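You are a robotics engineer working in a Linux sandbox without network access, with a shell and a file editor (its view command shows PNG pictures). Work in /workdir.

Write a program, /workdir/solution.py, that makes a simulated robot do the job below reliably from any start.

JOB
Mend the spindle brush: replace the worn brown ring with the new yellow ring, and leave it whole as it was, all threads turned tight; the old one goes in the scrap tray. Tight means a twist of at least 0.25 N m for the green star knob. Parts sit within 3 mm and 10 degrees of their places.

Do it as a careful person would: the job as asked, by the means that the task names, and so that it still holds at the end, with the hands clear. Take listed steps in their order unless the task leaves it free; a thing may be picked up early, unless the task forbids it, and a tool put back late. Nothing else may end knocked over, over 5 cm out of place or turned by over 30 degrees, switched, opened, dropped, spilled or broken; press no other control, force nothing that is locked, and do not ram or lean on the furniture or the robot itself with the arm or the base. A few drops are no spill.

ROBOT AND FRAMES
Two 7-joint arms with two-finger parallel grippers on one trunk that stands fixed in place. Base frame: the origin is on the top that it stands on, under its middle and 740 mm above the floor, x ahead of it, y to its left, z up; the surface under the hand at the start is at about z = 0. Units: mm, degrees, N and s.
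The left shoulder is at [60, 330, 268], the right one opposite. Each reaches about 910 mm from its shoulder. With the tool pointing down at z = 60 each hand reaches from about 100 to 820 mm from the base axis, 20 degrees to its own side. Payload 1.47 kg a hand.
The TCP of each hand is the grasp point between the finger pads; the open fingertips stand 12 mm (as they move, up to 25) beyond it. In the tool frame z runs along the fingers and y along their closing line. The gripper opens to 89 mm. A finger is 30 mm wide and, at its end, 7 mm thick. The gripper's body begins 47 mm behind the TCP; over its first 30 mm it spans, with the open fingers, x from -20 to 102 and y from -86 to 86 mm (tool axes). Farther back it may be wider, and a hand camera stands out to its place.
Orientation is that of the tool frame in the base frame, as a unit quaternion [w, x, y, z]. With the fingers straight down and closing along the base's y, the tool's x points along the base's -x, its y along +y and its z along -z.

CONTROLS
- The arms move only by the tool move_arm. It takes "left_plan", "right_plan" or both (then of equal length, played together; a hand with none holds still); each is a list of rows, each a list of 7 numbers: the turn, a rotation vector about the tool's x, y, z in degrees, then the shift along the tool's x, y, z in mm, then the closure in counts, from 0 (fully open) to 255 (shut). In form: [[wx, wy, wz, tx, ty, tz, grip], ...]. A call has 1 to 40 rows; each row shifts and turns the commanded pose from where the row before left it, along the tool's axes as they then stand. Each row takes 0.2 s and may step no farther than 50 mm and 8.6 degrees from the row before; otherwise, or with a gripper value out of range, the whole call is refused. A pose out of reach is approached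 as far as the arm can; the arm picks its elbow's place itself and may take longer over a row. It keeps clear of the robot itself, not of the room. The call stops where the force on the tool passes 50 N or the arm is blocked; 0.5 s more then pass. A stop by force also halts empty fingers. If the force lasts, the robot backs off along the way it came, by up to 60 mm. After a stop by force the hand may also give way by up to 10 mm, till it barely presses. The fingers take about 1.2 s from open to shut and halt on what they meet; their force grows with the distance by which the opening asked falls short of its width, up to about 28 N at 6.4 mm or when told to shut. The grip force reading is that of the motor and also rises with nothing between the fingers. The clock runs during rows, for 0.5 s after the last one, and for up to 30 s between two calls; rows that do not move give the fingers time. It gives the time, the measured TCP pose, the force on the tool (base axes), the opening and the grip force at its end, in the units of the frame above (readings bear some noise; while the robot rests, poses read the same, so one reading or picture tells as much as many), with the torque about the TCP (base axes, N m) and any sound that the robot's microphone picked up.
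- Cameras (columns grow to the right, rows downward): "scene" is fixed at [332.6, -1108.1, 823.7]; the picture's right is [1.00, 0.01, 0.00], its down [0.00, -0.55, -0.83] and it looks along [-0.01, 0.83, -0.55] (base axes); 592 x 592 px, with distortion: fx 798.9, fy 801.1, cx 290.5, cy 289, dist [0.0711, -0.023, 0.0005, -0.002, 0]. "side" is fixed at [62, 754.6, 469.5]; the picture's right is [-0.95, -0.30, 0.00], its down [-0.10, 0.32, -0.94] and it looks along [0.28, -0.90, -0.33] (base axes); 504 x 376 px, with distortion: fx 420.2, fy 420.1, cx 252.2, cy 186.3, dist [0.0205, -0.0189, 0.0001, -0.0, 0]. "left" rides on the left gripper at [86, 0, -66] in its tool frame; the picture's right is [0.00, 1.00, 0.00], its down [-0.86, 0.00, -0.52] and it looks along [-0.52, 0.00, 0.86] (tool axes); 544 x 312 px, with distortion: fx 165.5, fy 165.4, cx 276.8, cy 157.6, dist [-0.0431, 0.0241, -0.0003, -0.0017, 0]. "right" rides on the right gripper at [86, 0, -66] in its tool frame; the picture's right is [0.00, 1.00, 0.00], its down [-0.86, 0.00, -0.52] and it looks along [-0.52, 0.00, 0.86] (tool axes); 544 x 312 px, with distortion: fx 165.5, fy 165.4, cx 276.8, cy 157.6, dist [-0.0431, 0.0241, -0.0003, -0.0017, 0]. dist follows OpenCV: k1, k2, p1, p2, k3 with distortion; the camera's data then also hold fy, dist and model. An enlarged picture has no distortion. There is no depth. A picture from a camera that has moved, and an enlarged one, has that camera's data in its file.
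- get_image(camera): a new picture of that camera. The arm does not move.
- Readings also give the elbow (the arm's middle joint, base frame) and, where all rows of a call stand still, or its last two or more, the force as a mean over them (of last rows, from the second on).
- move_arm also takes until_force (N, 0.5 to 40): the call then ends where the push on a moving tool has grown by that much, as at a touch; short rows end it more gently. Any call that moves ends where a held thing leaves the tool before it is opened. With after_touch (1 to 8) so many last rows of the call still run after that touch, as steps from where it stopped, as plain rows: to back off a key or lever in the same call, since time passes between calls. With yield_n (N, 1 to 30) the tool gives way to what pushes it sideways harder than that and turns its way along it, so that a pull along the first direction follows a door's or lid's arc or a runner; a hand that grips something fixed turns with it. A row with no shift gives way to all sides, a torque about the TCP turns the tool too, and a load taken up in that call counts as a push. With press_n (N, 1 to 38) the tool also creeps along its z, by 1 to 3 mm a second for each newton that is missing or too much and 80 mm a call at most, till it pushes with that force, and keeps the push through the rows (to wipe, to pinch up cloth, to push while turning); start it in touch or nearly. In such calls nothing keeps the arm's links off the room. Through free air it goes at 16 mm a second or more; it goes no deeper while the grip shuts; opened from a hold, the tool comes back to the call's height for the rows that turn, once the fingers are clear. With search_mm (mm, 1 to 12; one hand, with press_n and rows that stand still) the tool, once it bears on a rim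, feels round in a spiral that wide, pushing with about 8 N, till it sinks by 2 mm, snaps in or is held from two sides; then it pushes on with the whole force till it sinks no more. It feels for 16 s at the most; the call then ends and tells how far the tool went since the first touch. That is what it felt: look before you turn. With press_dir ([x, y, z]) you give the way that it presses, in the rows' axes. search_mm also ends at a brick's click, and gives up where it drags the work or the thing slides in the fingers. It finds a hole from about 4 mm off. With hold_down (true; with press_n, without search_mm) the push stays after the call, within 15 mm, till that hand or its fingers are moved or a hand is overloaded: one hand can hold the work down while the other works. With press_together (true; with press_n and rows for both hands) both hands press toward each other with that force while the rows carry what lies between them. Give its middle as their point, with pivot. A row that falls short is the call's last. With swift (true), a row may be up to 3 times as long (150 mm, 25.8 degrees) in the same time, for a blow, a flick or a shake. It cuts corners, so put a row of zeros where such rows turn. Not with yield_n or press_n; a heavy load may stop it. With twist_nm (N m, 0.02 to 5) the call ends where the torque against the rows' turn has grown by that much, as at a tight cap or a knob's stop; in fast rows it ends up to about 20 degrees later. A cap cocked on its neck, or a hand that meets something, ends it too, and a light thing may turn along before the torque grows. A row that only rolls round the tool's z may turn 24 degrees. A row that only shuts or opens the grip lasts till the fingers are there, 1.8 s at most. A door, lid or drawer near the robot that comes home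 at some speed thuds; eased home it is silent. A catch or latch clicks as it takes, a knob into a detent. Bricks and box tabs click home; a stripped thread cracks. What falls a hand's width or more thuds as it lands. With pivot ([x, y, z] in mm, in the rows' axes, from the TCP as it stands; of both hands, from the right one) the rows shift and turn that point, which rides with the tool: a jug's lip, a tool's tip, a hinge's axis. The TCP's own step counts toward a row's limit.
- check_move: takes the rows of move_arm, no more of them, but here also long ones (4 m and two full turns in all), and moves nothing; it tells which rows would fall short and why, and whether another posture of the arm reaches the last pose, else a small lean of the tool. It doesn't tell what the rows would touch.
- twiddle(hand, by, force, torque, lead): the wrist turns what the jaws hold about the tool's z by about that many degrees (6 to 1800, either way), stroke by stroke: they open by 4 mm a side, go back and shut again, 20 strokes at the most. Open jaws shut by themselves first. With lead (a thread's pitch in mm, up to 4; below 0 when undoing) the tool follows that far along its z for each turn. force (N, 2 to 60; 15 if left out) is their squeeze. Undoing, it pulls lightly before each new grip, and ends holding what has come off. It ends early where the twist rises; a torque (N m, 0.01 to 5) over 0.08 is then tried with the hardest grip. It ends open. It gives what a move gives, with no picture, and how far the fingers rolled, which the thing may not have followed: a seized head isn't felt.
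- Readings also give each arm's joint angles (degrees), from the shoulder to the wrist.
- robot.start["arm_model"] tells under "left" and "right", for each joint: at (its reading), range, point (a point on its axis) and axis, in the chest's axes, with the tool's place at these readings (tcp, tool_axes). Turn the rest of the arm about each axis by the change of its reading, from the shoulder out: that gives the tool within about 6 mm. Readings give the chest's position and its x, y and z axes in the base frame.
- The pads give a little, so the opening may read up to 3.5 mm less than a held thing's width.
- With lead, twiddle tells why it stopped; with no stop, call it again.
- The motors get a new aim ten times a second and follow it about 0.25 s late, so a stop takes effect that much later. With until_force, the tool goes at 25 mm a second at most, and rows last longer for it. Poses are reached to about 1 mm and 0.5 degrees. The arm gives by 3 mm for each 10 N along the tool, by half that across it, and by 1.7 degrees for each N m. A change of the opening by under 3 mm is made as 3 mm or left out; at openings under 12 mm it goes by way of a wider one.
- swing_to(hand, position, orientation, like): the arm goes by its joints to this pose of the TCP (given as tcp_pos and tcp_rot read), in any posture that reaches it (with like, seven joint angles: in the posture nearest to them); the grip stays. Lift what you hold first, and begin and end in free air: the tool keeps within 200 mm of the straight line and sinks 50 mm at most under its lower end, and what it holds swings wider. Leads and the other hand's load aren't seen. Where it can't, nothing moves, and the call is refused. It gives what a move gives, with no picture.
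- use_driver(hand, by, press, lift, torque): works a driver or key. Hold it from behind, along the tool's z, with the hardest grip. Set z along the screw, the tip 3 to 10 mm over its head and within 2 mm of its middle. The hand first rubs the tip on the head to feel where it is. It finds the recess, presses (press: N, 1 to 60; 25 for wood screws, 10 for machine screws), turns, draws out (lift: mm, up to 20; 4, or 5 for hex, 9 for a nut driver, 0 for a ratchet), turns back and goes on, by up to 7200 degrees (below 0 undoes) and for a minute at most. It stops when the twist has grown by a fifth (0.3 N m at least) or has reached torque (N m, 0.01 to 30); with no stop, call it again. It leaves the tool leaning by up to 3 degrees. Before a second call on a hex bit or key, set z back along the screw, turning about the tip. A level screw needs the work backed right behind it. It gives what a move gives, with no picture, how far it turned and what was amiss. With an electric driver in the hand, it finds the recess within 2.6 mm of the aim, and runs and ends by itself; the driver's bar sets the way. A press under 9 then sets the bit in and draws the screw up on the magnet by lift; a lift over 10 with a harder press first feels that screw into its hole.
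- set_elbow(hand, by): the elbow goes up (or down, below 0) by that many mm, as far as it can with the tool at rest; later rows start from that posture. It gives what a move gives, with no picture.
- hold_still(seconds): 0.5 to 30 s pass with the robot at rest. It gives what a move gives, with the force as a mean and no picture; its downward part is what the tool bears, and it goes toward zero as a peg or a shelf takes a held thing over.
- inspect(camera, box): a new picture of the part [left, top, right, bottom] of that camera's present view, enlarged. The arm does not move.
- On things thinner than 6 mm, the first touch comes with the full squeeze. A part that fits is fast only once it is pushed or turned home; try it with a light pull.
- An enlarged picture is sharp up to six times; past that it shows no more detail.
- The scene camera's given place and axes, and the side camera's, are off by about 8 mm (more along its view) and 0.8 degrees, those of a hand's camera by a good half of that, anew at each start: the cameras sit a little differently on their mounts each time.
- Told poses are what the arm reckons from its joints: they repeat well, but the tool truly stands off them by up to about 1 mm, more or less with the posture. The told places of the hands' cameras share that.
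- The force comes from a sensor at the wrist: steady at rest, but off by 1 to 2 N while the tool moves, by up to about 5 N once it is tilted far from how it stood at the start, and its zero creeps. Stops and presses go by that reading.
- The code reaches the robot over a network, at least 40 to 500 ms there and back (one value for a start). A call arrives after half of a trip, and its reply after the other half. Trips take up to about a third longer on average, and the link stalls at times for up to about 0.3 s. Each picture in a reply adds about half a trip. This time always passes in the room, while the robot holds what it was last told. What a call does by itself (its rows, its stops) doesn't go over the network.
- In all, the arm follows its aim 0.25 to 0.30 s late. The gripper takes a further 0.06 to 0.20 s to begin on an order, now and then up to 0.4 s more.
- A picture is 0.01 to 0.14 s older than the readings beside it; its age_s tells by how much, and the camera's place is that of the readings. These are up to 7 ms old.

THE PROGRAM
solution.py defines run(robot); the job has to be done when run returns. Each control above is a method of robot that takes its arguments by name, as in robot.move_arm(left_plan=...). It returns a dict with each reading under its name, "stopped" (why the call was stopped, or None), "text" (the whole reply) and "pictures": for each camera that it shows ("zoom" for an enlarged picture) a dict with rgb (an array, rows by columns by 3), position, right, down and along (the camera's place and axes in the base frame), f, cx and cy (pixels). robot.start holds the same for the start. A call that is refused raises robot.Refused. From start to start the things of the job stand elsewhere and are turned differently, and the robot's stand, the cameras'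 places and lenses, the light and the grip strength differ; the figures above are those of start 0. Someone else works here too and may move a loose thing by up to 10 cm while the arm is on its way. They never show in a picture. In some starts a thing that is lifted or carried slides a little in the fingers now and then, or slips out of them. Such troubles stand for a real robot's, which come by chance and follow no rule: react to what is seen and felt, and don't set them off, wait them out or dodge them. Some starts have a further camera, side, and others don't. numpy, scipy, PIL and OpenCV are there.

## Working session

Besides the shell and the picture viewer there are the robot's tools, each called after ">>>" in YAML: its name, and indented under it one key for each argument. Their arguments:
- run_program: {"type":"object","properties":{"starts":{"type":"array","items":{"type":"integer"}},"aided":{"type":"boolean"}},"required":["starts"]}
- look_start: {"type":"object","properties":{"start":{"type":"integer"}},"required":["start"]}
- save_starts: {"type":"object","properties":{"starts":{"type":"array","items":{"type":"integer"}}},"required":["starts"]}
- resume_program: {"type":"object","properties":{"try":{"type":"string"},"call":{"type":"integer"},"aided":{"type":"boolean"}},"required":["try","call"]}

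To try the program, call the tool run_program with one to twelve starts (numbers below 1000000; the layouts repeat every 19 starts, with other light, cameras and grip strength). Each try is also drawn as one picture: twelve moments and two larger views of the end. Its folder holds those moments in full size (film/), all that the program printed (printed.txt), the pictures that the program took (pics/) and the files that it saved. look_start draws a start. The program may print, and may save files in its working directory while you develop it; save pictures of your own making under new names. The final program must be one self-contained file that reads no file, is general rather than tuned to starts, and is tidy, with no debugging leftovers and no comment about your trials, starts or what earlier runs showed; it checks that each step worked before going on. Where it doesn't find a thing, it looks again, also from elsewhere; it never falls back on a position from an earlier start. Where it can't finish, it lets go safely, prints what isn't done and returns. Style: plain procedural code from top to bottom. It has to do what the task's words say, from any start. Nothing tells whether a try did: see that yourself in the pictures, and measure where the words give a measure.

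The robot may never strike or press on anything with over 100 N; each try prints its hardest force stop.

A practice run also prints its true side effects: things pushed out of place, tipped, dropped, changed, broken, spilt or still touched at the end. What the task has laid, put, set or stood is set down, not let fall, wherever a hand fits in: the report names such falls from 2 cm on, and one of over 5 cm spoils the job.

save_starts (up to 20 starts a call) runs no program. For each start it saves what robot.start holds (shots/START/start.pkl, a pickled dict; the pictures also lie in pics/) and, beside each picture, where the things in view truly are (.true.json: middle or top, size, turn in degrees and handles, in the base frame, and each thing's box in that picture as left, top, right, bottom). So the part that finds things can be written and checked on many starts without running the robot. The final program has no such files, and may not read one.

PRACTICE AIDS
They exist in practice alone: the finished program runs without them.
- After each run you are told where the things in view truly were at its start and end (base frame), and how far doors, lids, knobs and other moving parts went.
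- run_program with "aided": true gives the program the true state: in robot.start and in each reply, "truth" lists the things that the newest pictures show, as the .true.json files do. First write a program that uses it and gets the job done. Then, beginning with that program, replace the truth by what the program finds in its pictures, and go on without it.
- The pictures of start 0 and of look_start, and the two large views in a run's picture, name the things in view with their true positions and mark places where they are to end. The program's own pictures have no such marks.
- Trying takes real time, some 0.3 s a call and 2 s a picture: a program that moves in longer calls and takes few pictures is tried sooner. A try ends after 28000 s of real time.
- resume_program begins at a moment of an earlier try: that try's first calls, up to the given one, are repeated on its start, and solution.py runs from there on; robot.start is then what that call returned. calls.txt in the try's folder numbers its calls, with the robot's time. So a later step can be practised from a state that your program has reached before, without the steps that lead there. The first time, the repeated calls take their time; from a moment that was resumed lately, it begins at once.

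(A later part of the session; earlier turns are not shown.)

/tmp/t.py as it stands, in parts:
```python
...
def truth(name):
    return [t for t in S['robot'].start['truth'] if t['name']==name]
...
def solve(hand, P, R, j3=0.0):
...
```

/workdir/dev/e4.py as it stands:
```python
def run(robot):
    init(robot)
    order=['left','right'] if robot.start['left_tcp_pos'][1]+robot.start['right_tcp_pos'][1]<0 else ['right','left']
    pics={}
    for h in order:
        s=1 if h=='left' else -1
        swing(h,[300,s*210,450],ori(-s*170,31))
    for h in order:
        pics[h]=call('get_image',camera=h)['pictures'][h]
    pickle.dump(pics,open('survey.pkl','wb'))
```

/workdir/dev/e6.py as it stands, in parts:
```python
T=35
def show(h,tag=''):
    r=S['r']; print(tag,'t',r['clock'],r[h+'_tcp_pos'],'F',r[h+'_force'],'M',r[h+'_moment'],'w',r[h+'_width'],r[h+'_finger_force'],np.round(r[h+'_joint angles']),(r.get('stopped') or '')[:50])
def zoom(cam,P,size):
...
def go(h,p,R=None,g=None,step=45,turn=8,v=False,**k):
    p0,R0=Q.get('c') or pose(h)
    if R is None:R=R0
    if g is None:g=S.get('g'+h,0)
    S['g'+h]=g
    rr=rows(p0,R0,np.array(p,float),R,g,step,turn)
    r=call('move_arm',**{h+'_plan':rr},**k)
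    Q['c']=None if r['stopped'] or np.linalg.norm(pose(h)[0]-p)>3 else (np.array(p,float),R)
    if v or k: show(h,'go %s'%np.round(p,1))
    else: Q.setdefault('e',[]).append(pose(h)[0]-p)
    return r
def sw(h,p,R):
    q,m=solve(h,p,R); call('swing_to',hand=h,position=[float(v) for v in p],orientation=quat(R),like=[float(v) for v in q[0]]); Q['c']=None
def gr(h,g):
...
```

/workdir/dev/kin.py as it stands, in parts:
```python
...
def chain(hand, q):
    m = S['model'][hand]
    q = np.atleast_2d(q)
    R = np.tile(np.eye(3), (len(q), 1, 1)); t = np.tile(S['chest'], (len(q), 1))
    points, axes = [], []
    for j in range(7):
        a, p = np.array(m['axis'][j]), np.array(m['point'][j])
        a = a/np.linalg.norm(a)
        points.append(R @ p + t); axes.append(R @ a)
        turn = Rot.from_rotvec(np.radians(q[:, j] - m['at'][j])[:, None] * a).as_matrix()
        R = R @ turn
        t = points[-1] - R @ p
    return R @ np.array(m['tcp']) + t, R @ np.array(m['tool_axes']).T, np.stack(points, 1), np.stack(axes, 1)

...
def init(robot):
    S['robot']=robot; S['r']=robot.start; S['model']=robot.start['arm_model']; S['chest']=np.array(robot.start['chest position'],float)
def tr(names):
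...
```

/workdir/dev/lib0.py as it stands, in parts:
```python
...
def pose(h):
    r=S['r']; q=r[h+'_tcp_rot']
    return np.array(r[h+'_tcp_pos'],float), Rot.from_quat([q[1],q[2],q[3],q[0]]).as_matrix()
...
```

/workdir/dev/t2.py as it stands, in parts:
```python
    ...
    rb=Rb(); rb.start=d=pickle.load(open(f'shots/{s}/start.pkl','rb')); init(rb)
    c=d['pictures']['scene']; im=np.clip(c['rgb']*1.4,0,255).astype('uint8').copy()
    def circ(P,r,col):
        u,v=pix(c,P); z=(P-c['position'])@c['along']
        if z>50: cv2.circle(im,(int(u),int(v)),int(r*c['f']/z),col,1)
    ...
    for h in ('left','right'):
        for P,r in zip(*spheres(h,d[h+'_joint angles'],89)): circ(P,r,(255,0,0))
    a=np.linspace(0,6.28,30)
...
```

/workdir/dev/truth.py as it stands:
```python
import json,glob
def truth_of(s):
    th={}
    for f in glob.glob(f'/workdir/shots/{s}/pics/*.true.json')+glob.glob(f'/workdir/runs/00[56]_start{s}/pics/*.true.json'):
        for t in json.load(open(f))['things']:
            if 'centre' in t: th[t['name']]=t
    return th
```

View /tmp/a.png

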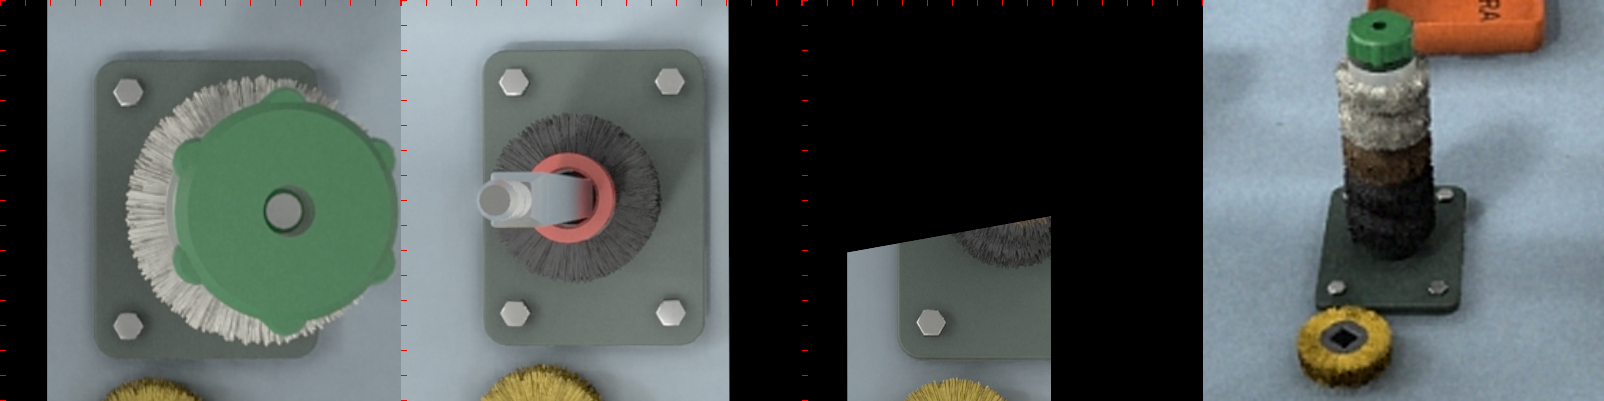

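```bash
cd /workdir; cat > sol.py <<'E'
"""Mend the spindle brush: put the yellow ring in the place of the worn brown one.

Lengths are in mm, angles in degrees and forces in N, all in the base frame. A hand's attitude is
a heading (the side on which its camera stands) and a tilt of the fingers toward that heading.
"""
from types import SimpleNamespace

import cv2
import numpy as np
from scipy.optimize import least_squares
from scipy.spatial.transform import Rotation

SIDE = {"left": 1, "right": -1}
OTHER = {"left": "right", "right": "left"}

# What comes off the spindle, from the top down: name, kind and height of the underside.
STACK = [("knob", "knob", 154), ("flange", "flange", 144), ("upper white ring", "white", 128),
         ("upper spacer", "spacer", 118), ("lower white ring", "white", 102),
         ("lower spacer", "spacer", 92), ("brown ring", "brown", 76)]
# For each kind: diameter, height and the radius at which its coloured face begins.
SIZES = {"knob": (40, 20, 5), "flange": (40, 10, 10), "spacer": (28, 10, 9), "white": (55, 16, 15),
         "brown": (55, 16, 15), "yellow": (55, 16, 15), "tray": (130, 30, 0)}
RINGS = ("white", "brown", "yellow")
STUD_TOP, PLATE_TOP, TRAY_FLOOR = 168, 12, 4
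PITCH = 1.25           # of the knob's thread
TIGHT = 0.45           # N m given to the knob; the job asks for 0.25 at least
LEAN = 35              # at this tilt the stud passes between the palm and the camera
CARRY, LOOK = 215, 45  # height of a part's underside in transit, and of the last look before a grip
HEADINGS = np.arange(-180, 180, 15)

# Colours as log ratios to the table's: red over green, blue over green, and brightness.
COLOURS = [("table", 0, 0, 0), ("pale", 0.11, -0.11, 0.2), ("grey", 0.1, -0.07, -0.9),
           ("plate", 0, -0.14, -0.7), ("knob", -0.48, -0.51, -0.7), ("knob", -0.2, -0.32, -0.3),
           ("spacer", 1.1, 0, -0.5), ("spacer", 0.55, -0.02, -0.3), ("brown", 0.3, -0.38, -0.6),
           ("yellow", 0.29, -0.85, -0.3), ("tray", 0.76, -0.6, -0.5)]
COLOUR_OF = {"white": "pale", "flange": "pale"}

# Edges seen from above: radius of the corners, their angles in one quadrant, depth below the top.
ROUND = range(0, 90, 15)
HUB = [(14.5, (20, 45, 70), 0), (10.4, (45,), 0), (8.9, (45,), 1)]
EDGES = {"knob": [(17.3, ROUND, 0), (19.1, ROUND, 1.8), (4.4, (0, 30, 60), 0)],
         "flange": [(20.1, ROUND, 0), (9.85, ROUND, 0), (8.75, ROUND, 1)],
         "spacer": [(14.05, ROUND, 0), (9.85, ROUND, 0), (8.75, ROUND, 1)],
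         "white": HUB, "brown": HUB, "yellow": HUB}

# The map of the table top: a grid of points at z = 0.
CELL = 8
GRID = np.stack(np.meshgrid(np.arange(-320, 880, CELL), np.arange(-800, 880, CELL), [0.0],
                            indexing="ij"), -1)[:, :, 0]

job = SimpleNamespace()


# ---------------------------------------------------------------- geometry

def wrap(angle, period=360):
    return (angle + period / 2) % period - period / 2


def direction(heading):
    return np.array([np.cos(np.radians(heading)), np.sin(np.radians(heading)), 0.0])


def attitude(heading, tilt):
    """The tool's axes, as columns."""
    cos, sin = np.cos(np.radians(tilt)), np.sin(np.radians(tilt))
    x = cos * direction(heading) + [0, 0, sin]
    z = sin * direction(heading) - [0, 0, cos]
    return np.column_stack([x, np.cross(z, x), z])


def at_height(point, z):
    return np.array([point[0], point[1], z], float)


def apart(a, b):
    """Distance as seen from above."""
    return np.linalg.norm(np.asarray(a)[..., :2] - np.asarray(b)[..., :2], axis=-1)


def fingertip(opening):
    """How far the fingertips stand beyond the TCP; the fingers swing on 55 mm links."""
    return np.sqrt(55 ** 2 - (opening / 2 - 9) ** 2) - 30


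def grip_pose(part, underside, heading, tilt):
    """The tool's pose that holds the part there, the fingers ending level with its underside."""
    cos, sin = np.cos(np.radians(tilt)), np.sin(np.radians(tilt))
    tip = fingertip(part.width)
    up = 15 * sin + tip * cos + (3 if part.kind == "knob" else 0.5)
    back = (tip - 4 - 16 * cos) * sin
    return underside + [0, 0, up] - back * direction(heading), attitude(heading, tilt)


# ---------------------------------------------------------------- the arms' model

def forward(hand, angles):
    """For rows of joint angles: the TCP, the tool's axes, and a point and axis of each joint."""
    model = job.robot.start["arm_model"][hand]
    turn = np.tile(np.eye(3), (len(angles), 1, 1))
    shift = np.tile(job.robot.start["chest position"], (len(angles), 1))
    points, axes = [], []
    for joint in range(7):
        axis = np.array(model["axis"][joint]) / np.linalg.norm(model["axis"][joint])
        points.append(turn @ model["point"][joint] + shift)
        axes.append(turn @ axis)
        change = np.radians(angles[:, joint] - model["at"][joint])
        turn = turn @ Rotation.from_rotvec(change[:, None] * axis).as_matrix()
        shift = points[-1] - turn @ model["point"][joint]
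    return (turn @ model["tcp"] + shift, turn @ np.transpose(model["tool_axes"]),
            np.stack(points, 1), np.stack(axes, 1))


def inverse(hand, poses):
    """Elbow-up joint angles for the poses, and the degrees they have to spare (< 0: no reach)."""
    goals, facings = np.array([p[0] for p in poses], float), np.array([p[1] for p in poses])
    wrist = goals - 247 * facings[:, :, 2] - [60, 330 * SIDE[hand], 0]
    bearing = np.degrees(np.arctan2(wrist[:, 1], wrist[:, 0]))
    heading = np.degrees(np.arctan2(facings[:, 1, 0], facings[:, 0, 0]))
    angles = np.tile([0.0, 5, 0, 105, 0, 70, 0], (len(poses), 1))
    angles[:, 0], angles[:, 6] = -SIDE[hand] * bearing, SIDE[hand] * (heading - bearing)
    used = [0, 1, 3, 4, 5, 6]
    for _ in range(20):
        tcp, facing, points, axes = forward(hand, angles)
        twist = Rotation.from_matrix(facings @ facing.transpose(0, 2, 1)).as_rotvec()
        error = np.hstack([goals - tcp, 200 * twist])
        slope = np.concatenate([np.cross(axes, tcp[:, None] - points), 200 * axes], 2)[:, used]
        step = np.linalg.solve(slope @ slope.transpose(0, 2, 1) + 100 * np.eye(6),
                               slope @ error[:, :, None])[:, :, 0]
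        angles[:, used] += np.degrees(step / np.maximum(1, abs(step).max(1, keepdims=True) / 0.35))
    angles = wrap(angles)
    low, high = np.transpose(job.robot.start["arm_model"][hand]["range"])
    spare = np.min([np.minimum(angles - low, high - angles).min(1),
                    angles[:, 3] - 40, angles[:, 5] - 12], axis=0)
    return angles, np.where(np.linalg.norm(error, axis=1) < 2, spare, -100)


def arm_balls(hand, angles, opening):
    """Balls that cover the arm: the centres for each row of angles, and the radii.

    The first 6 cover shoulder and upper arm, the next 6 elbow and forearm, the rest the hand.
    """
    tcp, facing, points, axes = forward(hand, angles)
    links = [(points[:, 1] + s * axes[:, 1], 60) for s in (-55, 55)]
    links += [(points[:, 1] + t * (points[:, 2] - points[:, 1]), 52) for t in (0.2, 0.4, 0.6, 0.8)]
    links += [(points[:, 3] + s * axes[:, 3], 58) for s in (-50, 50)]
    links += [(points[:, 5] + SIDE[hand] * t * axes[:, 4], 50) for t in (280, 210, 140, 70)]
    links += [(points[:, 5] + s * axes[:, 5], 50) for s in (-35, 35)]
    y, tip = opening / 2, fingertip(opening)
    tool = [(0, 0, -150, 44), (0, 0, -195, 46), (0, 0, -245, 48), (-48, 0, -105, 24),
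            (86, 0, -66, 24), (55, 0, -100, 12)]
    for s in (-1, 1):
        tool += [(7, s * (y + 3), tip - 8, 9), (-7, s * (y + 3), tip - 8, 9),
                 (0, s * (y + 4), tip - 34, 16), (0, s * (y + 18), tip - 64, 22),
                 (0, s * 24, -72, 30), (0, s * 14, -110, 40)]
    links += [(tcp + facing @ ball[:3], ball[3]) for ball in tool]
    return np.stack([link[0] for link in links], 1), np.array([link[1] for link in links], float)


def trunk_balls():
    """Balls that cover the two arms' columns and the mast between them."""
    balls = [(60, y, z, 52) for y in (-330, 330) for z in range(20, 240, 35)]
    balls += [(-10, y, 40, 40) for y in (-330, 330)]
    balls += [(0, 0, z, 48) for z in (0, 30)] + [(x, 0, 100, 34) for x in range(-90, 70, 35)]
    balls += [(-min(130, 0.31 * (z - 105)), 0, z, 24) for z in range(130, 800, 30)]
    return np.array(balls, float)[:, :3], np.array(balls, float)[:, 3]


def lumps(ignore):
    """What stands on the table, as upright rings: centre, mid radius, half thickness and top."""
    found = [((60, y), 0, 68, 15) for y in (-330, 330)]
    if job.axis is not None and "spindle" not in ignore:
        found.append((job.axis, 0, 28, 176))
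    if job.axis is not None and "plate" not in ignore:
        found.append((job.axis, 0, 70, PLATE_TOP + 2))
    for thing in job.things:
        if thing.place is not None and not thing.mounted and thing.name not in ignore:
            shape = (76, 16) if thing.kind == "tray" else (0, thing.width / 2)
            found.append((thing.place, *shape, thing.place[2] + thing.height))
    return found


def room_at(points):
    """Distance from the leaflet and the table's edges, seen from above (< 0: beyond them)."""
    index = np.round((points[..., :2] - GRID[0, 0, :2]) / CELL).astype(int)
    index = np.clip(index, 0, np.array(job.room.shape) - 1)
    return job.room[index[..., 0], index[..., 1]]


def clearance(hand, angles, opening, other_angles, ignore=(), load=0):
    """For each row of joint angles, the least gap between the arm (with its load) and all else."""
    centres, radii = arm_balls(hand, angles, opening)
    if load:
        tcp, facing = forward(hand, angles)[:2]
        centres = np.concatenate([centres, (tcp + 14 * facing[:, :, 2])[:, None]], 1)
        radii = np.append(radii, load)
    own = np.linalg.norm(centres[:, 12:, None] - centres[:, None, :6], axis=3)
    gaps = [(own - radii[12:, None] - radii[:6]).min((1, 2))]
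    centres, radii = centres[:, 6:], radii[6:]
    other, other_radii = arm_balls(OTHER[hand], np.array([other_angles], float), 89)
    for fixed, fixed_radii in (trunk_balls(), (other[0], other_radii + 10)):
        between = np.linalg.norm(centres[:, :, None] - fixed, axis=3)
        gaps.append((between - radii[:, None] - fixed_radii).min((1, 2)))
    z = centres[:, :, 2]
    for centre, middle, half, top in lumps(ignore):
        beside = abs(apart(centres, centre) - middle) - half
        gaps.append((np.hypot(np.maximum(beside, 0), np.maximum(z - top, 0)) - radii).min(1))
    # The leaflet, and whatever is off the table, counts as a steep bank 275 mm high.
    gaps.append((np.maximum(0.32 * z + 0.95 * room_at(centres), z - 275) - radii).min(1))
    return np.min(gaps, axis=0)


def ease(hand, poses, opening, ignore=()):
    """How much the poses have to spare, in joint range and in room, with the other arm at rest."""
    angles, spare = inverse(hand, poses)
    resting = job.rest_angles[OTHER[hand]]
    return np.minimum(2 * spare, clearance(hand, angles, opening, resting, ignore))


def grip_ease(hand, part, underside, headings, tilt):
    """For each heading, the ease of the whole way down to a part lying there."""
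    heights = (underside[2], LOOK, 120, CARRY)
    poses = [grip_pose(part, at_height(underside, z), h, tilt) for h in headings for z in heights]
    ignore = [part.name] + ["plate"] * (underside[2] >= PLATE_TOP)
    return ease(hand, poses, part.width + 20, ignore).reshape(len(headings), -1).min(1)


# ---------------------------------------------------------------- moving

def command(name, **arguments):
    reply = getattr(job.robot, name)(**arguments)
    if "left_tcp_pos" in reply:
        job.reading = reply
    return reply


def pose(hand):
    w, x, y, z = job.reading[hand + "_tcp_rot"]
    return np.array(job.reading[hand + "_tcp_pos"]), Rotation.from_quat([x, y, z, w]).as_matrix()


def play(hand, rows, goal, **stops):
    """Run rows that lead to the goal pose; tells whether the hand got there."""
    plan = [[float(v) for v in row] + [job.closure[hand]] for row in rows]
    stopped = command("move_arm", **{hand + "_plan": plan}, **stops)["stopped"]
    position, facing = pose(hand)
    arrived = (not stopped and np.linalg.norm(position - goal[0]) < 5
               and Rotation.from_matrix(facing.T @ goal[1]).magnitude() < np.radians(4))
    job.aim[hand] = goal if arrived else (position, facing)
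    return arrived


def move(hand, position, facing=None, step=35, **stops):
    """Move the tool along a straight line; tells whether it got there."""
    start, axes = job.aim[hand]
    facing = axes if facing is None else facing
    turn = Rotation.from_matrix(axes.T @ facing).as_rotvec()
    count = max(np.linalg.norm(position - start) / step, np.degrees(np.linalg.norm(turn)) / 8)
    count = int(np.clip(np.ceil(count), 1, 40))
    rows = []
    for _ in range(count):
        rows.append([*np.degrees(turn / count), *(axes.T @ (position - start) / count)])
        axes = axes @ Rotation.from_rotvec(turn / count).as_matrix()
    return play(hand, rows, (position, facing), **stops)


def roll(hand, angle, step=24, **stops):
    """Roll the tool about its own z; with the fingers down, > 0 is clockwise from above."""
    position, axes = job.aim[hand]
    count = int(np.ceil(abs(angle) / step))
    facing = axes @ Rotation.from_euler("z", angle, degrees=True).as_matrix()
    return play(hand, [[0, 0, angle / count, 0, 0, 0]] * count, (position, facing), **stops)


def lower(hand, position, facing, force, step=5):
    """Go down until something resists twice at one height; returns the height that is left."""
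    for _ in range(5):
        before = pose(hand)[0][2]
        if move(hand, position, facing, step, until_force=force) or before - pose(hand)[0][2] < 2:
            break
    return pose(hand)[0][2] - position[2]


def rise(hand, z=CARRY + 28):
    """Go straight up, if the tool is lower than that."""
    position = job.aim[hand][0]
    if position[2] < z - 10 and not move(hand, at_height(position, z), step=15):
        if not move(hand, at_height(position, z), step=15) and pose(hand)[0][2] < z - 25:
            raise RuntimeError(f"the {hand} hand cannot rise")


def set_opening(hand, opening):
    job.closure[hand] = int(np.clip((89 - opening) / 0.35, 0, 255)) if opening else 255
    play(hand, [[0] * 6], job.aim[hand])


def holds(hand, part):
    return abs(job.reading[hand + "_width"] - part.width) < (4 if part.kind == "knob" else 2.5)


def routes(hand, goal):
    """Ways to the goal pose as lists of joint angles, the clear and short ones first."""
    now, end = np.array(job.reading[hand + "_joint angles"]), inverse(hand, [goal])[0][0]
    ways = [[now, end]]
    for z in (320, 400, 480):
        lifted = [(at_height(p, max(z, p[2])), facing) for p, facing in (pose(hand), goal)]
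        angles, spare = inverse(hand, lifted)
        ways.append([now, *angles[spare > 0], end])
    if job.rest_angles:
        ways += [[*way[:2], job.rest_angles[hand], *way[-2:]] for way in ways[1:]]
    other = job.reading[OTHER[hand] + "_joint angles"]
    opening, load = job.reading[hand + "_width"], 30 * (job.held is not None)
    gaps = []
    for way in ways:
        path = np.vstack([np.linspace(a, b, 25) for a, b in zip(way, way[1:])])
        gap = clearance(hand, path, opening, other, load=load)
        gaps.append(min(0, gap.min() - min(15, gap[0] - 3, gap[-1] - 3)))
    return [ways[i] for i in np.argsort(-np.array(gaps), kind="stable") if gaps[i] > -15]


def swing(hand, way):
    """Follow a list of joint angles, in pieces short enough to stay near it."""
    for a, b in zip(way, way[1:]):
        pieces = int(np.ceil(abs(b - a)[:6].max() / 70)) if abs(b - a).max() > 0.3 else 0
        for angles in np.linspace(a, b, pieces + 1)[1:]:
            tcp, facing = forward(hand, angles[None])[:2]
            x, y, z, w = Rotation.from_matrix(facing[0]).as_quat().tolist()
            try:
                reply = command("swing_to", hand=hand, position=tcp[0].tolist(),
                                orientation=[w, x, y, z], like=angles.tolist())
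            except job.robot.Refused:
                return False
            job.aim[hand] = pose(hand)
            if reply["stopped"]:
                return False
    return True


def travel(hand, goal):
    """Take the hand over all obstacles to the goal pose."""
    rise(hand)
    for attempt in range(4):
        ways = routes(hand, goal)
        if ways and swing(hand, ways[min(attempt, len(ways) - 1)]):
            job.resting[hand] = False
            return
    raise RuntimeError(f"the {hand} arm finds no clear way")


def rest(hand):
    if job.rest_poses and not job.resting[hand]:
        travel(hand, job.rest_poses[hand])
        job.resting[hand] = True


def reach(hand, goal):
    """Travel to the goal pose, once the other arm has made way."""
    rest(OTHER[hand])
    travel(hand, goal)


# ---------------------------------------------------------------- pictures

def camera_axes(data):
    return np.column_stack([data["right"], data["down"], data["along"]])


def new_picture(hand, data):
    return SimpleNamespace(hand=hand, rgb=data["rgb"], position=np.array(data["position"]),
                           axes=camera_axes(data), lens=data)


def true_camera(picture, error=None):
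    """The camera's place and axes, corrected for how it really sits on its mount."""
    error = job.mount_error[picture.hand] if error is None else error
    return (picture.position + picture.axes @ error[:3],
            picture.axes @ Rotation.from_rotvec(np.radians(error[3:6])).as_matrix())


def project(picture, points, error=None):
    position, axes = true_camera(picture, error)
    seen = (points - position) @ axes
    x, y = np.moveaxis(seen[..., :2] / np.maximum(seen[..., 2:], 1), -1, 0)
    lens = picture.lens
    if "dist" in lens:
        k1, k2, p1, p2 = lens["dist"][:4]
        r = x * x + y * y
        gain = 1 + k1 * r + k2 * r * r
        x, y = (x * gain + 2 * p1 * x * y + p2 * (r + 2 * x * x),
                y * gain + 2 * p2 * x * y + p1 * (r + 2 * y * y))
    return np.stack([lens["cx"] + lens["f"] * x, lens["cy"] + lens.get("fy", lens["f"]) * y], -1)


def wide_picture(hand):
    picture = new_picture(hand, command("get_image", camera=hand)["pictures"][hand])
    return picture


def close_up(hand, point, size):
    """An enlarged picture of a patch of that size around the point."""
    (position, facing), (offset, axes) = pose(hand), job.mount[hand]
    view = new_picture(hand, job.robot.start["pictures"][hand])
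    view.position, view.axes = position + facing @ offset, facing @ axes
    middle = project(view, point)
    half = size / 2 * view.lens["f"] / ((point - view.position) @ view.axes[:, 2])
    box = np.clip([*(middle - half), *(middle + half)], 0, view.rgb.shape[1::-1] * 2)
    reply = command("inspect", camera=hand, box=[int(v) for v in box])
    return new_picture(hand, reply["pictures"]["zoom"])


def sample(image, picture, points, how=cv2.INTER_LINEAR, outside=0):
    pixels = project(picture, points).astype(np.float32)
    return cv2.remap(image, pixels, None, how, borderValue=(outside,) * 3)


def colours(picture, blur):
    """Each pixel's colour in the terms of COLOURS."""
    rgb = cv2.GaussianBlur(picture.rgb.astype(np.float32), (0, 0), blur)
    ratio = np.log((rgb + 4) / (job.table_colour[picture.hand] + 4))
    red, green, blue = np.moveaxis(ratio, -1, 0)
    return np.stack([red - green, blue - green, ratio.mean(-1)], -1).astype(np.float32)


def colour_map(picture, colour, points):
    """1 where a grid of points shows that colour, else 0."""
    image = colours(picture, 0.5 if "dist" in picture.lens else 1.5)
    misfit = [(((image - known[1:]) * (1, 1, 0.12)) ** 2).sum(-1) for known in COLOURS]
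    match = np.array([known[0] == colour for known in COLOURS], np.float32)[np.argmin(misfit, 0)]
    return sample(match, picture, points)


def ring_mean(image, inner, outer):
    """Each cell's mean over a ring around it, with radii in cells."""
    steps = np.arange(-int(outer), int(outer) + 1)
    radius = np.hypot(*np.meshgrid(steps, steps))
    kernel = ((radius >= inner) & (radius <= outer)).astype(np.float32)
    return cv2.filter2D(image, -1, kernel / kernel.sum(), borderType=cv2.BORDER_CONSTANT)


def likeness(picture, thing, around, span):
    """A grid of places for the thing's underside, and how well the colours fit at each."""
    cell = max(1, span / 200)
    steps = np.arange(-span - thing.width, span + thing.width, cell)
    places = np.stack(np.meshgrid(steps, steps, [0.0]), -1)[:, :, 0] + around
    face = places + [0, 0, thing.height * (1 if thing.kind in RINGS else 0.6)]
    shown = colour_map(picture, COLOUR_OF.get(thing.kind, thing.kind), face)
    inner, outer = SIZES[thing.kind][2] / cell, thing.width / 2 / cell
    score = ring_mean(shown, inner, outer - 1 / cell) - ring_mean(shown, 1.15 * outer, 1.5 * outer)
    if inner * cell > 8:
        score -= 0.6 * ring_mean(shown, 0, 0.7 * inner)
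    near = apart(places, around) <= span
    return places[near], score[near]


def outline(kind, yaw):
    """Points along each straight piece of a part's edges, and the pieces' normals."""
    points, normals = [], []
    for radius, angles, depth in EDGES[kind]:
        turns = [yaw + quarter + angle for quarter in range(0, 360, 90) for angle in angles]
        corners = np.array([radius * direction(turn) for turn in turns])
        for a, b in zip(corners, np.roll(corners, -1, 0)):
            points.append(np.linspace(a, b, 8)[1:-1] + [0, 0, SIZES[kind][1] - depth])
            normals.append([(a + b) / np.linalg.norm(a + b)])
    return np.array(points), np.array(normals)


def edge_score(image, picture, kind, places, yaw, width):
    """How much of the part's outline shows as an edge, with its underside at each of the places."""
    points, normals = outline(kind, yaw)
    inside, outside = (
        sample(image, picture, places[:, None] + (points + s * normals).reshape(-1, 3))
        for s in (-width, width))
    step = (inside - outside).reshape(len(places), *points.shape).mean(2)
    contrast = np.linalg.norm(step * (2, 2, 1), axis=-1)
    return (contrast / (contrast + 0.15)).mean(1)


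def fit_edges(picture, kind, place, span, depth=0):
    """Fit a part's outline near the place; returns the place, its yaw and the score (0 to 1).

    With depth, the place may also move that far along the line of sight.
    """
    sight = place + [0, 0, SIZES[kind][1]] - true_camera(picture)[0]
    scale = picture.lens["f"] / (sight @ picture.axes[:, 2])
    yaw, turns = 0, np.arange(-45, 45, 3)
    for step, width in ((0.8, 1.1), (0.4, 0.7), (0.2, 0.45), (0.08, 0.4)):
        image = colours(picture, 0.6 * width * scale)
        shifts = np.arange(-round(span / step), round(span / step) + 1) * step
        tries = place + np.stack(np.meshgrid(shifts, shifts, [0.0]), -1).reshape(-1, 3)
        place = tries[np.argmax(edge_score(image, picture, kind, tries, yaw, width))]
        if depth:
            tries = place + np.linspace(-depth, depth, 21)[:, None] * sight / abs(sight[2])
            place = tries[np.argmax(edge_score(image, picture, kind, tries, yaw, width))]
        if kind in RINGS:
            scores = [edge_score(image, picture, kind, place[None], yaw + t, width) for t in turns]
            yaw += turns[np.argmax(scores)]
        turns = np.arange(-45, 45, 3) if step > 0.5 else np.linspace(-15, 15, 21) * step
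        span, depth = 2 * step, 0.5 * depth
    return place, yaw, edge_score(image, picture, kind, place[None], yaw, width)[0]


def measure(picture, part, around, span, depth=0):
    """Find the part within span of a place, by colour and then by its edges; None if not there."""
    places, scores = likeness(picture, part, around, span)
    if scores.max() < 0.45:
        return None
    place, yaw, score = fit_edges(picture, part.kind, places[np.argmax(scores)], 5, depth)
    return (place, yaw) if score > 0.25 else None


# ---------------------------------------------------------------- finding things

def viewpoints(hand):
    """Poses from which the hand's camera looks straight down on the table from high up."""
    s = SIDE[hand]
    return [(np.array([x, s * y, 450.0]), attitude(s * heading, 31))
            for x, y, heading in ((260, 190, -170), (330, 160, -60), (260, 360, 60))]


def map_table(pictures):
    """Note where the table is bare, and how far each point is from large things and its edges."""
    job.bare = np.max([colour_map(p, "table", GRID) for p in pictures], axis=0) > 0.5
    covered = (~job.bare).astype(np.uint8)
    disc = cv2.getStructuringElement(cv2.MORPH_ELLIPSE, (21, 21))
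    large = cv2.morphologyEx(covered, cv2.MORPH_OPEN, disc)
    large = cv2.dilate(large, np.ones((7, 7), np.uint8)) & covered
    job.room = CELL * (cv2.distanceTransform(1 - large, cv2.DIST_L2, 5)
                       - cv2.distanceTransform(large, cv2.DIST_L2, 5))


def unobscured(picture, places):
    """Which of the places the camera sees past the robot and the spindle."""
    balls = [trunk_balls()]
    for hand in SIDE:
        centres, radii = arm_balls(hand, np.array([job.reading[hand + "_joint angles"]]), 0)
        count = 14 if hand == picture.hand else None
        balls.append((centres[0, :count], radii[:count]))
    if job.axis is not None:
        balls.append(([at_height(job.axis, z) for z in range(40, 170, 15)], [24] * 9))
    centres = np.vstack([b[0] for b in balls]) - picture.position
    rays = places - picture.position
    rays /= np.linalg.norm(rays, axis=1, keepdims=True)
    along = np.maximum(rays @ centres.T, 0)
    return ((centres ** 2).sum(1) - along ** 2 > np.hstack([b[1] for b in balls]) ** 2).all(1)


def floor_at(place):
    """The height of what a loose part would lie on there."""
    if job.tray.place is not None and apart(place, job.tray.place) < 60:
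        return TRAY_FLOOR
    return PLATE_TOP if apart(place, job.axis) < 58 else 0


def spot(picture, thing, ruled_out=()):
    """Look for a loose thing anywhere in a wide picture; tells whether its place is now known."""
    places, scores = likeness(picture, thing, np.array([250.0, 0, 0]), 700)
    places, scores = places[scores > 0.4], scores[scores > 0.4]
    taken = [t.place for t in job.things if t.place is not None and t is not thing
             and not t.mounted and t.kind != "tray" and thing.kind != "tray"]
    possible = (room_at(places) > 5) & unobscured(picture, places + [0, 0, thing.height])
    for place in [*taken, *ruled_out]:
        possible &= apart(places, place) > 25
    if not possible.any():
        return False
    place = places[possible][np.argmax(scores[possible])]
    thing.place = at_height(place, 0 if thing.kind == "tray" else floor_at(place))
    thing.yaw, thing.mounted = None, False
    return True


def search(thing, hand, ruled_out=()):
    """Look for a loose thing from where the hand is, then from all viewpoints of both hands."""
    thing.place = None
    rise(hand)
    if spot(wide_picture(hand), thing, ruled_out):
        return True
    for views in zip(viewpoints(hand), viewpoints(OTHER[hand])):
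        for looker, view in zip((hand, OTHER[hand]), views):
            if ease(looker, [view], 89)[0] > 0:
                reach(looker, view)
                if spot(wide_picture(looker), thing, ruled_out):
                    return True
    return False


def survey():
    """Map the table and find the spindle, the tray and the yellow ring."""
    hands = sorted(SIDE, key=lambda hand: SIDE[hand] * pose(hand)[0][1])
    pictures = []
    for hand in hands:
        set_opening(hand, 0)
    for views in zip(*map(viewpoints, hands)):
        for hand, view in zip(hands, views):
            travel(hand, view)
        for hand in hands:
            pictures.append(wide_picture(hand))
            middle = sample(pictures[-1].rgb, pictures[-1], GRID[45:85, 70:130])
            job.table_colour.setdefault(hand, np.median(middle, (0, 1)))
        map_table(pictures)
        above = np.array([250.0, 0, job.knob.seat])
        found = [likeness(picture, job.knob, above, 600) for picture in pictures]
        places = found[0][0]
        scores = sum(ring[1] for ring in found) * (room_at(places) > 60)
        if scores.max() > 0.55:
            job.axis = at_height(places[np.argmax(scores)], 0)
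            break
    else:
        raise RuntimeError("the spindle's knob is nowhere to be seen")
    choose_rest()
    for thing in (job.tray, job.yellow):
        nearest = sorted(pictures[-2:], key=lambda p: apart(p.position, job.axis))
        if not any(spot(p, thing) for p in nearest) and not search(thing, "left"):
            raise RuntimeError(f"the {thing.name} is nowhere to be seen")


# ---------------------------------------------------------------- choosing how to work

def choose_rest():
    """For each arm, a pose near its own column and well away from the spindle."""
    for hand, s in SIDE.items():
        places = [[60, 330 * s, 450] + 280 * direction(s * turn) for turn in range(-30, 91, 15)]
        index = np.argmax([min(400, apart(place, job.axis)) for place in places])
        job.rest_poses[hand] = (places[index], attitude(s * (15 * index - 30), 0))
        job.rest_angles[hand] = inverse(hand, [job.rest_poses[hand]])[0][0]


def roll_range(hand):
    """The lowest heading and the angle through which the upright hand can turn over the knob."""
    poses = [grip_pose(job.knob, at_height(job.axis, z), h, 0)
             for h in HEADINGS for z in (job.knob.seat, CARRY)]
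    free = ease(hand, poses, 70, ["spindle"]).reshape(len(HEADINGS), 2).min(1) > 8
    wrist = inverse(hand, poses[::2])[0][:, 6]
    free &= abs(wrist) < 165
    runs = [np.argmin(np.roll(free, -i)) for i in range(len(free))]
    return HEADINGS[np.argmax(runs)], 15 * (max(runs) - 1)


def choose_stance():
    """Choose the hand and the heading for the work at the spindle."""
    ring, best = job.yellow, 0
    for hand in SIDE:
        poses = [grip_pose(ring, at_height(job.axis, z) - back * direction(h), h, LEAN)
                 for h in HEADINGS for z, back in ((ring.seat, 0), (150, 0), (CARRY, 0), (CARRY, 50))]
        eases = ease(hand, poses, 75, ["spindle"]).reshape(len(HEADINGS), -1).min(1)
        first, stroke = roll_range(hand)
        to_tray = grip_ease(hand, job.brown, job.tray.place, HEADINGS, LEAN).max() > 3
        to_ring = grip_ease(hand, ring, ring.place, HEADINGS, LEAN).max() > 3
        merit = min(eases.max(), 35) + stroke / 20 + 8 * to_tray + 8 * to_ring
        if eases.max() > 5 and stroke >= 90 and merit > best:
            best, job.hand, job.heading = merit, hand, HEADINGS[np.argmax(eases)]
            job.first_heading, job.stroke = first, stroke
    if not best:
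        raise RuntimeError("neither arm has room to work at the spindle")


def calibrate(hand):
    """Find how the hand's camera sits on its mount, from views of the knob on the spindle."""
    first, stroke = roll_range(hand)
    seat = at_height(job.axis, job.knob.seat)
    views = [(at_height(seat, 245), attitude(first + t * stroke, 0)) for t in (0.5, 0, 1)]
    headings = [job.heading] if hand == job.hand else first + stroke * np.array([0.5, 0.3, 0.7])
    for ahead, aside, z in ((0, 0, 205), (-65, 35, 215), (-20, -40, 210), (-35, 0, 300)):
        for heading in headings:
            shift = ahead * direction(heading) + aside * direction(heading + 90)
            view = (at_height(seat, z + 25) + shift, attitude(heading, LEAN))
            if ease(hand, [view], 75)[0] > 5:
                views.append(view)
                break
    set_opening(hand, 75)
    pictures = []
    for view in views:
        reach(hand, view)
        pictures.append(close_up(hand, seat + [0, 0, 15], 80 if pictures else 110))
        seat = solve_mount(pictures[-1:], seat, 0) if len(pictures) == 1 else seat
    for _ in range(2):
        seat = solve_mount(pictures, seat, 4)
    if hand == job.hand:
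        job.axis = job.knob_axis = at_height(seat, 0)
    job.calibrated.append(hand)


def solve_mount(pictures, seat, needed):
    """Fit the camera's mount and the knob's place to the pictures; returns that place."""
    hand, top = pictures[0].hand, [0, 0, job.knob.height]
    seen = []
    for picture in pictures:
        found = measure(picture, job.knob, seat, 30, depth=14)
        if found:
            distance = np.linalg.norm(found[0] + top - true_camera(picture)[0])
            seen.append((picture, project(picture, found[0] + top), distance))

    def misfit(values):
        knob = at_height(values[6:], seat[2]) + top
        terms = [values[:3] / 15, values[3:6] / 1.5, (knob - seat)[:2] / 100]
        for picture, pixel, distance in seen:
            reckoned = np.linalg.norm(knob - true_camera(picture, values)[0])
            terms.append((project(picture, knob, values) - pixel) * reckoned / picture.lens["f"])
            terms.append([(reckoned - distance) / 10])
        return np.concatenate(terms)

    fit = least_squares(misfit, [*job.mount_error[hand], *seat[:2]], loss="soft_l1")
    if (np.hypot(fit.fun[8::3], fit.fun[9::3]) < 2).sum() < needed:
        raise RuntimeError(f"the {hand} camera's views of the knob do not agree")
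    job.mount_error[hand] = fit.x[:6]
    return at_height(fit.x[6:], seat[2])


def grips_for_mounting(part):
    """Hand, headings and tilt with which the part can go straight onto the spindle."""
    if part.kind == "knob":
        return job.hand, HEADINGS, 0
    if part.kind in RINGS and part.yaw is not None:
        return job.hand, job.heading + part.yaw - job.shaft_yaw + np.arange(0, 360, 90), LEAN
    return job.hand, HEADINGS, LEAN


def choose_grip(part, place, options):
    """The first of the options (hand, headings, tilt) with room at the place, at a good heading."""
    for hand, headings, tilt in options:
        eases = grip_ease(hand, part, place, headings, tilt)
        facing = job.aim[hand][1]
        turn = abs(wrap(headings - np.degrees(np.arctan2(facing[1, 0], facing[0, 0]))))
        if eases.max() > 2:
            merit = np.where(eases > 2, np.minimum(eases, 15) - turn / 20, -100)
            return hand, headings[np.argmax(merit)], tilt
    return None


def free_place(part, hand, tilt, taker):
    """A bare patch near the spindle where this hand can lay the part and the taker can grip it."""
    free = (ring_mean(job.bare.astype(np.float32), 0, 40 / CELL) > 0.97) & (job.room > 75)
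    for centre, middle, half, _ in lumps([part.name]):
        free &= apart(GRID, centre) > middle + half + 62
    for place in job.bad_places:
        free &= apart(GRID, place) > 70
    places = GRID[::2, ::2][free[::2, ::2]]
    places = places[np.argsort(apart(places, job.axis))][:400]
    headings = job.heading + HEADINGS[::2]
    for needed in (14, 4):
        for place in places[::1 if needed > 10 else 2][:200]:
            if grip_ease(hand, part, place, headings, tilt).max() < needed:
                continue
            taken = grip_ease(taker, part, place, headings, 0 if part.kind == "knob" else LEAN) > 4
            if taken.reshape(4, 3).any(0).all():
                return place, choose_grip(part, place, [(hand, headings, tilt)])[1]
    raise RuntimeError(f"there is no room to lay down the {part.name}")


# ---------------------------------------------------------------- taking and laying down

def look_for(part, hand):
    """Find a part that has left the fingers: on the spindle, or else on the table."""
    job.held = None
    set_opening(hand, part.width + 20)
    rise(hand)
    if apart(pose(hand)[0], job.axis) < 70 and on_spindle(part):
        return
    if not search(part, hand) and not on_spindle(part):
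        raise RuntimeError(f"the {part.name} is lost")


def on_spindle(part):
    """Look whether the part sits on the spindle, at whatever height."""
    reach(job.hand, grip_pose(job.yellow, at_height(job.axis, CARRY), job.heading, LEAN))
    set_opening(job.hand, 80)
    picture = close_up(job.hand, at_height(job.axis, part.seat + 20), 90)
    places = np.array([at_height(job.axis, z) for z in range(part.seat - 2, STUD_TOP + 2)])
    scores = edge_score(colours(picture, 1.5), picture, part.kind, places, job.shaft_yaw, 0.7)
    found = measure(picture, part, places[np.argmax(scores)], 4)
    if found:
        part.place, part.mounted = at_height(job.axis, found[0][2]), True
    return bool(found)


def close_on(part, hand, heading, tilt):
    """Go down around the part, grip it and lift it; tells whether the hand then holds it."""
    position, facing = grip_pose(part, part.place, heading, tilt)
    if lower(hand, position, facing, 8) > 12:
        rise(hand)
        return False
    if part.mounted and part.kind == "white":
        note_shaft(part)
    set_opening(hand, 0)
    if not holds(hand, part):
        return False
    job.held = SimpleNamespace(part=part, hand=hand, heading=heading, tilt=tilt, yaw=part.yaw,
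                               offset=facing.T @ (part.place - pose(hand)[0]) * (1, 0, 1))
    part.place, part.mounted = None, False
    rise(hand)
    return holds(hand, part)


def note_shaft(ring):
    """From a ring between the open fingers, refine the shaft's place and the turn of its square."""
    found = measure(close_up(job.hand, ring.place + [0, 0, ring.height], 70), ring, ring.place, 5)
    if found and ring.name not in job.shaft_views:
        job.shaft_views[ring.name] = found
        places, yaws = zip(*job.shaft_views.values())
        job.axis = at_height(np.mean(places, axis=0), 0)
        job.shaft_yaw = yaws[0] + np.mean(wrap(np.array(yaws) - yaws[0], 90))
    ring.yaw = job.shaft_yaw


def take(part, wanted):
    """Lift the part from wherever it is, with the grip that wanted(part) names if there is room."""
    ruled_out = []
    for _ in range(12):
        if part.mounted:
            grip = (job.hand, job.heading, LEAN)
            if part.kind == "knob":
                grip = (job.hand, job.first_heading, 0)
        else:
            others = [(hand, HEADINGS, tilt) for tilt in (LEAN, 15, 0)
                      for hand in (job.hand, OTHER[job.hand])]
            grip = choose_grip(part, part.place, [wanted(part)] + others)
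            if not grip:
                raise RuntimeError(f"there is no room to grip the {part.name}")
        hand, heading, tilt = grip
        reach(hand, grip_pose(part, at_height(part.place, CARRY), heading, tilt))
        job.closure[hand] = int((69 - part.width) / 0.35)
        if part.mounted:
            move(hand, *grip_pose(part, at_height(part.place, 185), heading, tilt), step=8)
        else:
            move(hand, *grip_pose(part, at_height(part.place, LOOK), heading, tilt))
            planned = part.place
            found = measure(close_up(hand, planned + [0, 0, part.height], 110), part, planned, 35)
            if not found:
                ruled_out += [planned] * (part.yaw is None)
                if not search(part, hand, ruled_out) and not on_spindle(part):
                    raise RuntimeError(f"the {part.name} is lost")
                continue
            part.place, part.yaw = found
            better = choose_grip(part, part.place, [wanted(part), (hand, np.array([heading]), tilt)])
            if (not better or better[::2] != grip[::2] or abs(wrap(better[1] - heading)) > 10
                    or apart(part.place, planned) > 15):
                continue
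            heading = better[1]
            move(hand, *grip_pose(part, at_height(part.place, 32), heading, tilt))
        if close_on(part, hand, heading, tilt):
            return
        look_for(part, hand)
    raise RuntimeError(f"the {part.name} cannot be picked up")


def carry_pose(underside, heading):
    """The tool's pose that puts the held part's underside at that point."""
    facing = attitude(heading, job.held.tilt)
    return underside - facing @ job.held.offset, facing


def carry(place, heading):
    """Carry the held part to a point; tells whether it is still in the fingers."""
    held = job.held
    reach(held.hand, carry_pose(at_height(place, CARRY), heading))
    if holds(held.hand, held.part) and place[2] != CARRY:
        move(held.hand, *carry_pose(place, heading), step=25)
    return holds(held.hand, held.part)


def release(place, heading, margin=20):
    held = job.held
    set_opening(held.hand, held.part.width + margin)
    held.part.place = place
    held.part.yaw = (held.yaw or 0) + heading - held.heading
    job.held = None
    rise(held.hand)


def set_down(place, heading, margin=20):
    """Lower the held part till it rests at the place and let go; False if it does not get there."""
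    hand, part = job.held.hand, job.held.part
    if not carry(at_height(place, 36), heading):
        return False
    left = lower(hand, *carry_pose(place + [0, 0, 8], heading), 4)
    if left < 2 and holds(hand, part):
        left = lower(hand, *carry_pose(place - [0, 0, 8], heading), 4, step=2) - 16
    if left > 2 or not holds(hand, part):
        return False
    release(place, heading, margin)
    return True


def lay_aside(taker):
    """Lay the held part on the table within the taker's reach, or find it if it slips away."""
    hand, part = job.held.hand, job.held.part
    for _ in range(4):
        place, heading = free_place(part, hand, job.held.tilt, taker)
        if set_down(place, heading):
            return
        if not holds(hand, part):
            look_for(part, hand)
            return
        job.bad_places.append(place)
    raise RuntimeError(f"the {part.name} cannot be laid down")


# ---------------------------------------------------------------- the steps of the job

def knob_is_free(hand):
    """Pull lightly at the gripped knob; if its thread holds, come back down."""
    position, facing = job.aim[hand]
    if move(hand, position + [0, 0, 12], step=2, until_force=6):
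        return True
    move(hand, position, facing)
    return False


def unscrew_knob():
    hand, knob, heading = job.hand, job.knob, job.first_heading
    reach(hand, grip_pose(knob, at_height(job.axis, CARRY), heading, 0))
    position, facing = grip_pose(knob, at_height(job.axis, knob.seat), heading, 0)
    if lower(hand, position, facing, 8) > 4:
        raise RuntimeError("the fingers do not get down to the knob")
    for turned in range(job.stroke, 14 * 360, job.stroke):
        set_opening(hand, 0)
        if not holds(hand, knob):
            raise RuntimeError("the knob is not between the fingers")
        roll(hand, -job.stroke)
        if turned > 5 * 360 and knob_is_free(hand):
            break
        set_opening(hand, 58)
        roll(hand, wrap(heading_of(hand) - heading - job.stroke / 2) + job.stroke / 2)
        move(hand, position + [0, 0, min(8, PITCH * turned / 360)], facing)
    else:
        raise RuntimeError("the knob does not come off")
    job.held = SimpleNamespace(part=knob, hand=hand, heading=heading + job.stroke, tilt=0, yaw=0,
                               offset=np.array([0, 0, position[2] - knob.seat]))
    knob.place, knob.mounted = None, False
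    rise(hand)
    if holds(hand, knob):
        lay_aside(hand)
    else:
        look_for(knob, hand)


def heading_of(hand):
    facing = job.aim[hand][1]
    return np.degrees(np.arctan2(facing[1, 0], facing[0, 0]))


def take_off(part):
    """Take the part off the spindle and lay it on the table."""
    for _ in range(5):
        if not part.mounted:
            return
        take(part, grips_for_mounting)
        lay_aside(job.hand)
    raise RuntimeError(f"the {part.name} stays on the spindle")


def look_at_tray(hand, heading):
    """Bring the tray's place up to date, looking past what the hand holds."""
    tray = job.tray
    before = tray.place
    for back in (100, 50, 0):
        view = carry_pose(at_height(before, CARRY) - back * direction(heading), heading)
        if back == 0 or ease(hand, [view], 55)[0] > 5:
            reach(hand, view)
            break
    places, scores = likeness(wide_picture(hand), tray, before, 160)
    if scores.max() > 0.6:
        tray.place = places[scores > scores.max() - 0.03].mean(0)
    elif not search(tray, hand):
        raise RuntimeError("the scrap tray is lost")


def scrap(ring):
    """Put the worn ring into the tray, by way of the table if only the other arm reaches it."""
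    for _ in range(8):
        floor = at_height(job.tray.place, TRAY_FLOOR)
        options = [(hand, HEADINGS, tilt) for tilt in (LEAN, 0) for hand in (job.hand, OTHER[job.hand])]
        grip = choose_grip(ring, floor, options)
        if not grip:
            raise RuntimeError("neither arm reaches into the scrap tray")
        if not job.held:
            take(ring, lambda part: (grip[0], HEADINGS, grip[2]))
        hand = job.held.hand
        direct = choose_grip(ring, floor, [(hand, HEADINGS, job.held.tilt)])
        if not direct:
            lay_aside(grip[0])
            continue
        look_at_tray(hand, direct[1])
        if apart(job.tray.place, floor) < 25:
            if set_down(at_height(job.tray.place, TRAY_FLOOR), direct[1], margin=14):
                places, scores = likeness(wide_picture(hand), job.tray, job.tray.place, 30)
                if scores.max() > 0.4:
                    return
        if job.held and not holds(hand, ring):
            look_for(ring, hand)
    raise RuntimeError("the brown ring does not get into the scrap tray")


def check_seat_in_hand(heading):
    """Measure how the held part sits in the fingers; False if it has slid too far to be used."""
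    held = job.held
    position, facing = pose(held.hand)
    expected = position + facing @ held.offset
    picture = close_up(held.hand, expected + [0, 0, held.part.height], 70)
    place, yaw, score = fit_edges(picture, held.part.kind, expected, 6)
    if score < 0.25 or apart(place, expected) > 3.5:
        return False
    held.offset = facing.T @ (place - position)
    if held.part.kind in RINGS:
        held.yaw, held.heading = yaw, heading
    return True


def slide_on(attempt):
    """Thread the held part onto the spindle, down to its seat; tells whether it got there."""
    held = job.held
    hand, part, heading = held.hand, held.part, job.heading
    if not carry(at_height(job.axis, CARRY) - 50 * direction(heading), heading):
        return False
    if not check_seat_in_hand(heading):
        return False
    if part.kind in RINGS:
        turn = wrap(job.shaft_yaw - held.yaw, 90)
        if abs(turn) > 12:
            return False
        heading += turn + (0, 0, 3, -3)[attempt % 4]
    move(hand, *carry_pose(at_height(job.axis, 200), heading))
    move(hand, *carry_pose(at_height(job.axis, 180), heading))
    left = lower(hand, *carry_pose(at_height(job.axis, part.seat + 5), heading), 8)
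    if left < 3 and holds(hand, part):
        lower(hand, *carry_pose(at_height(job.axis, part.seat - 6), heading), 5, step=2)
    if left >= 3 or not holds(hand, part):
        return False
    release(at_height(job.axis, part.seat), heading)
    part.mounted = True
    return True


def fetch_for_mounting(part):
    """Get the part into the working hand with a grip that suits the spindle."""
    for _ in range(5):
        take(part, grips_for_mounting)
        hand, headings, tilt = grips_for_mounting(part)
        if (job.held.hand, job.held.tilt) == (hand, tilt):
            if abs(wrap(headings - job.held.heading)).min() < 10:
                return
        lay_aside(job.hand)
    raise RuntimeError(f"the {part.name} cannot be gripped as the spindle needs it")


def give_up_grip(part):
    """After a failed try: lay the part down for a fresh grip, or find it if it has slipped."""
    rise(job.hand)
    if holds(job.hand, part):
        lay_aside(job.hand)
    else:
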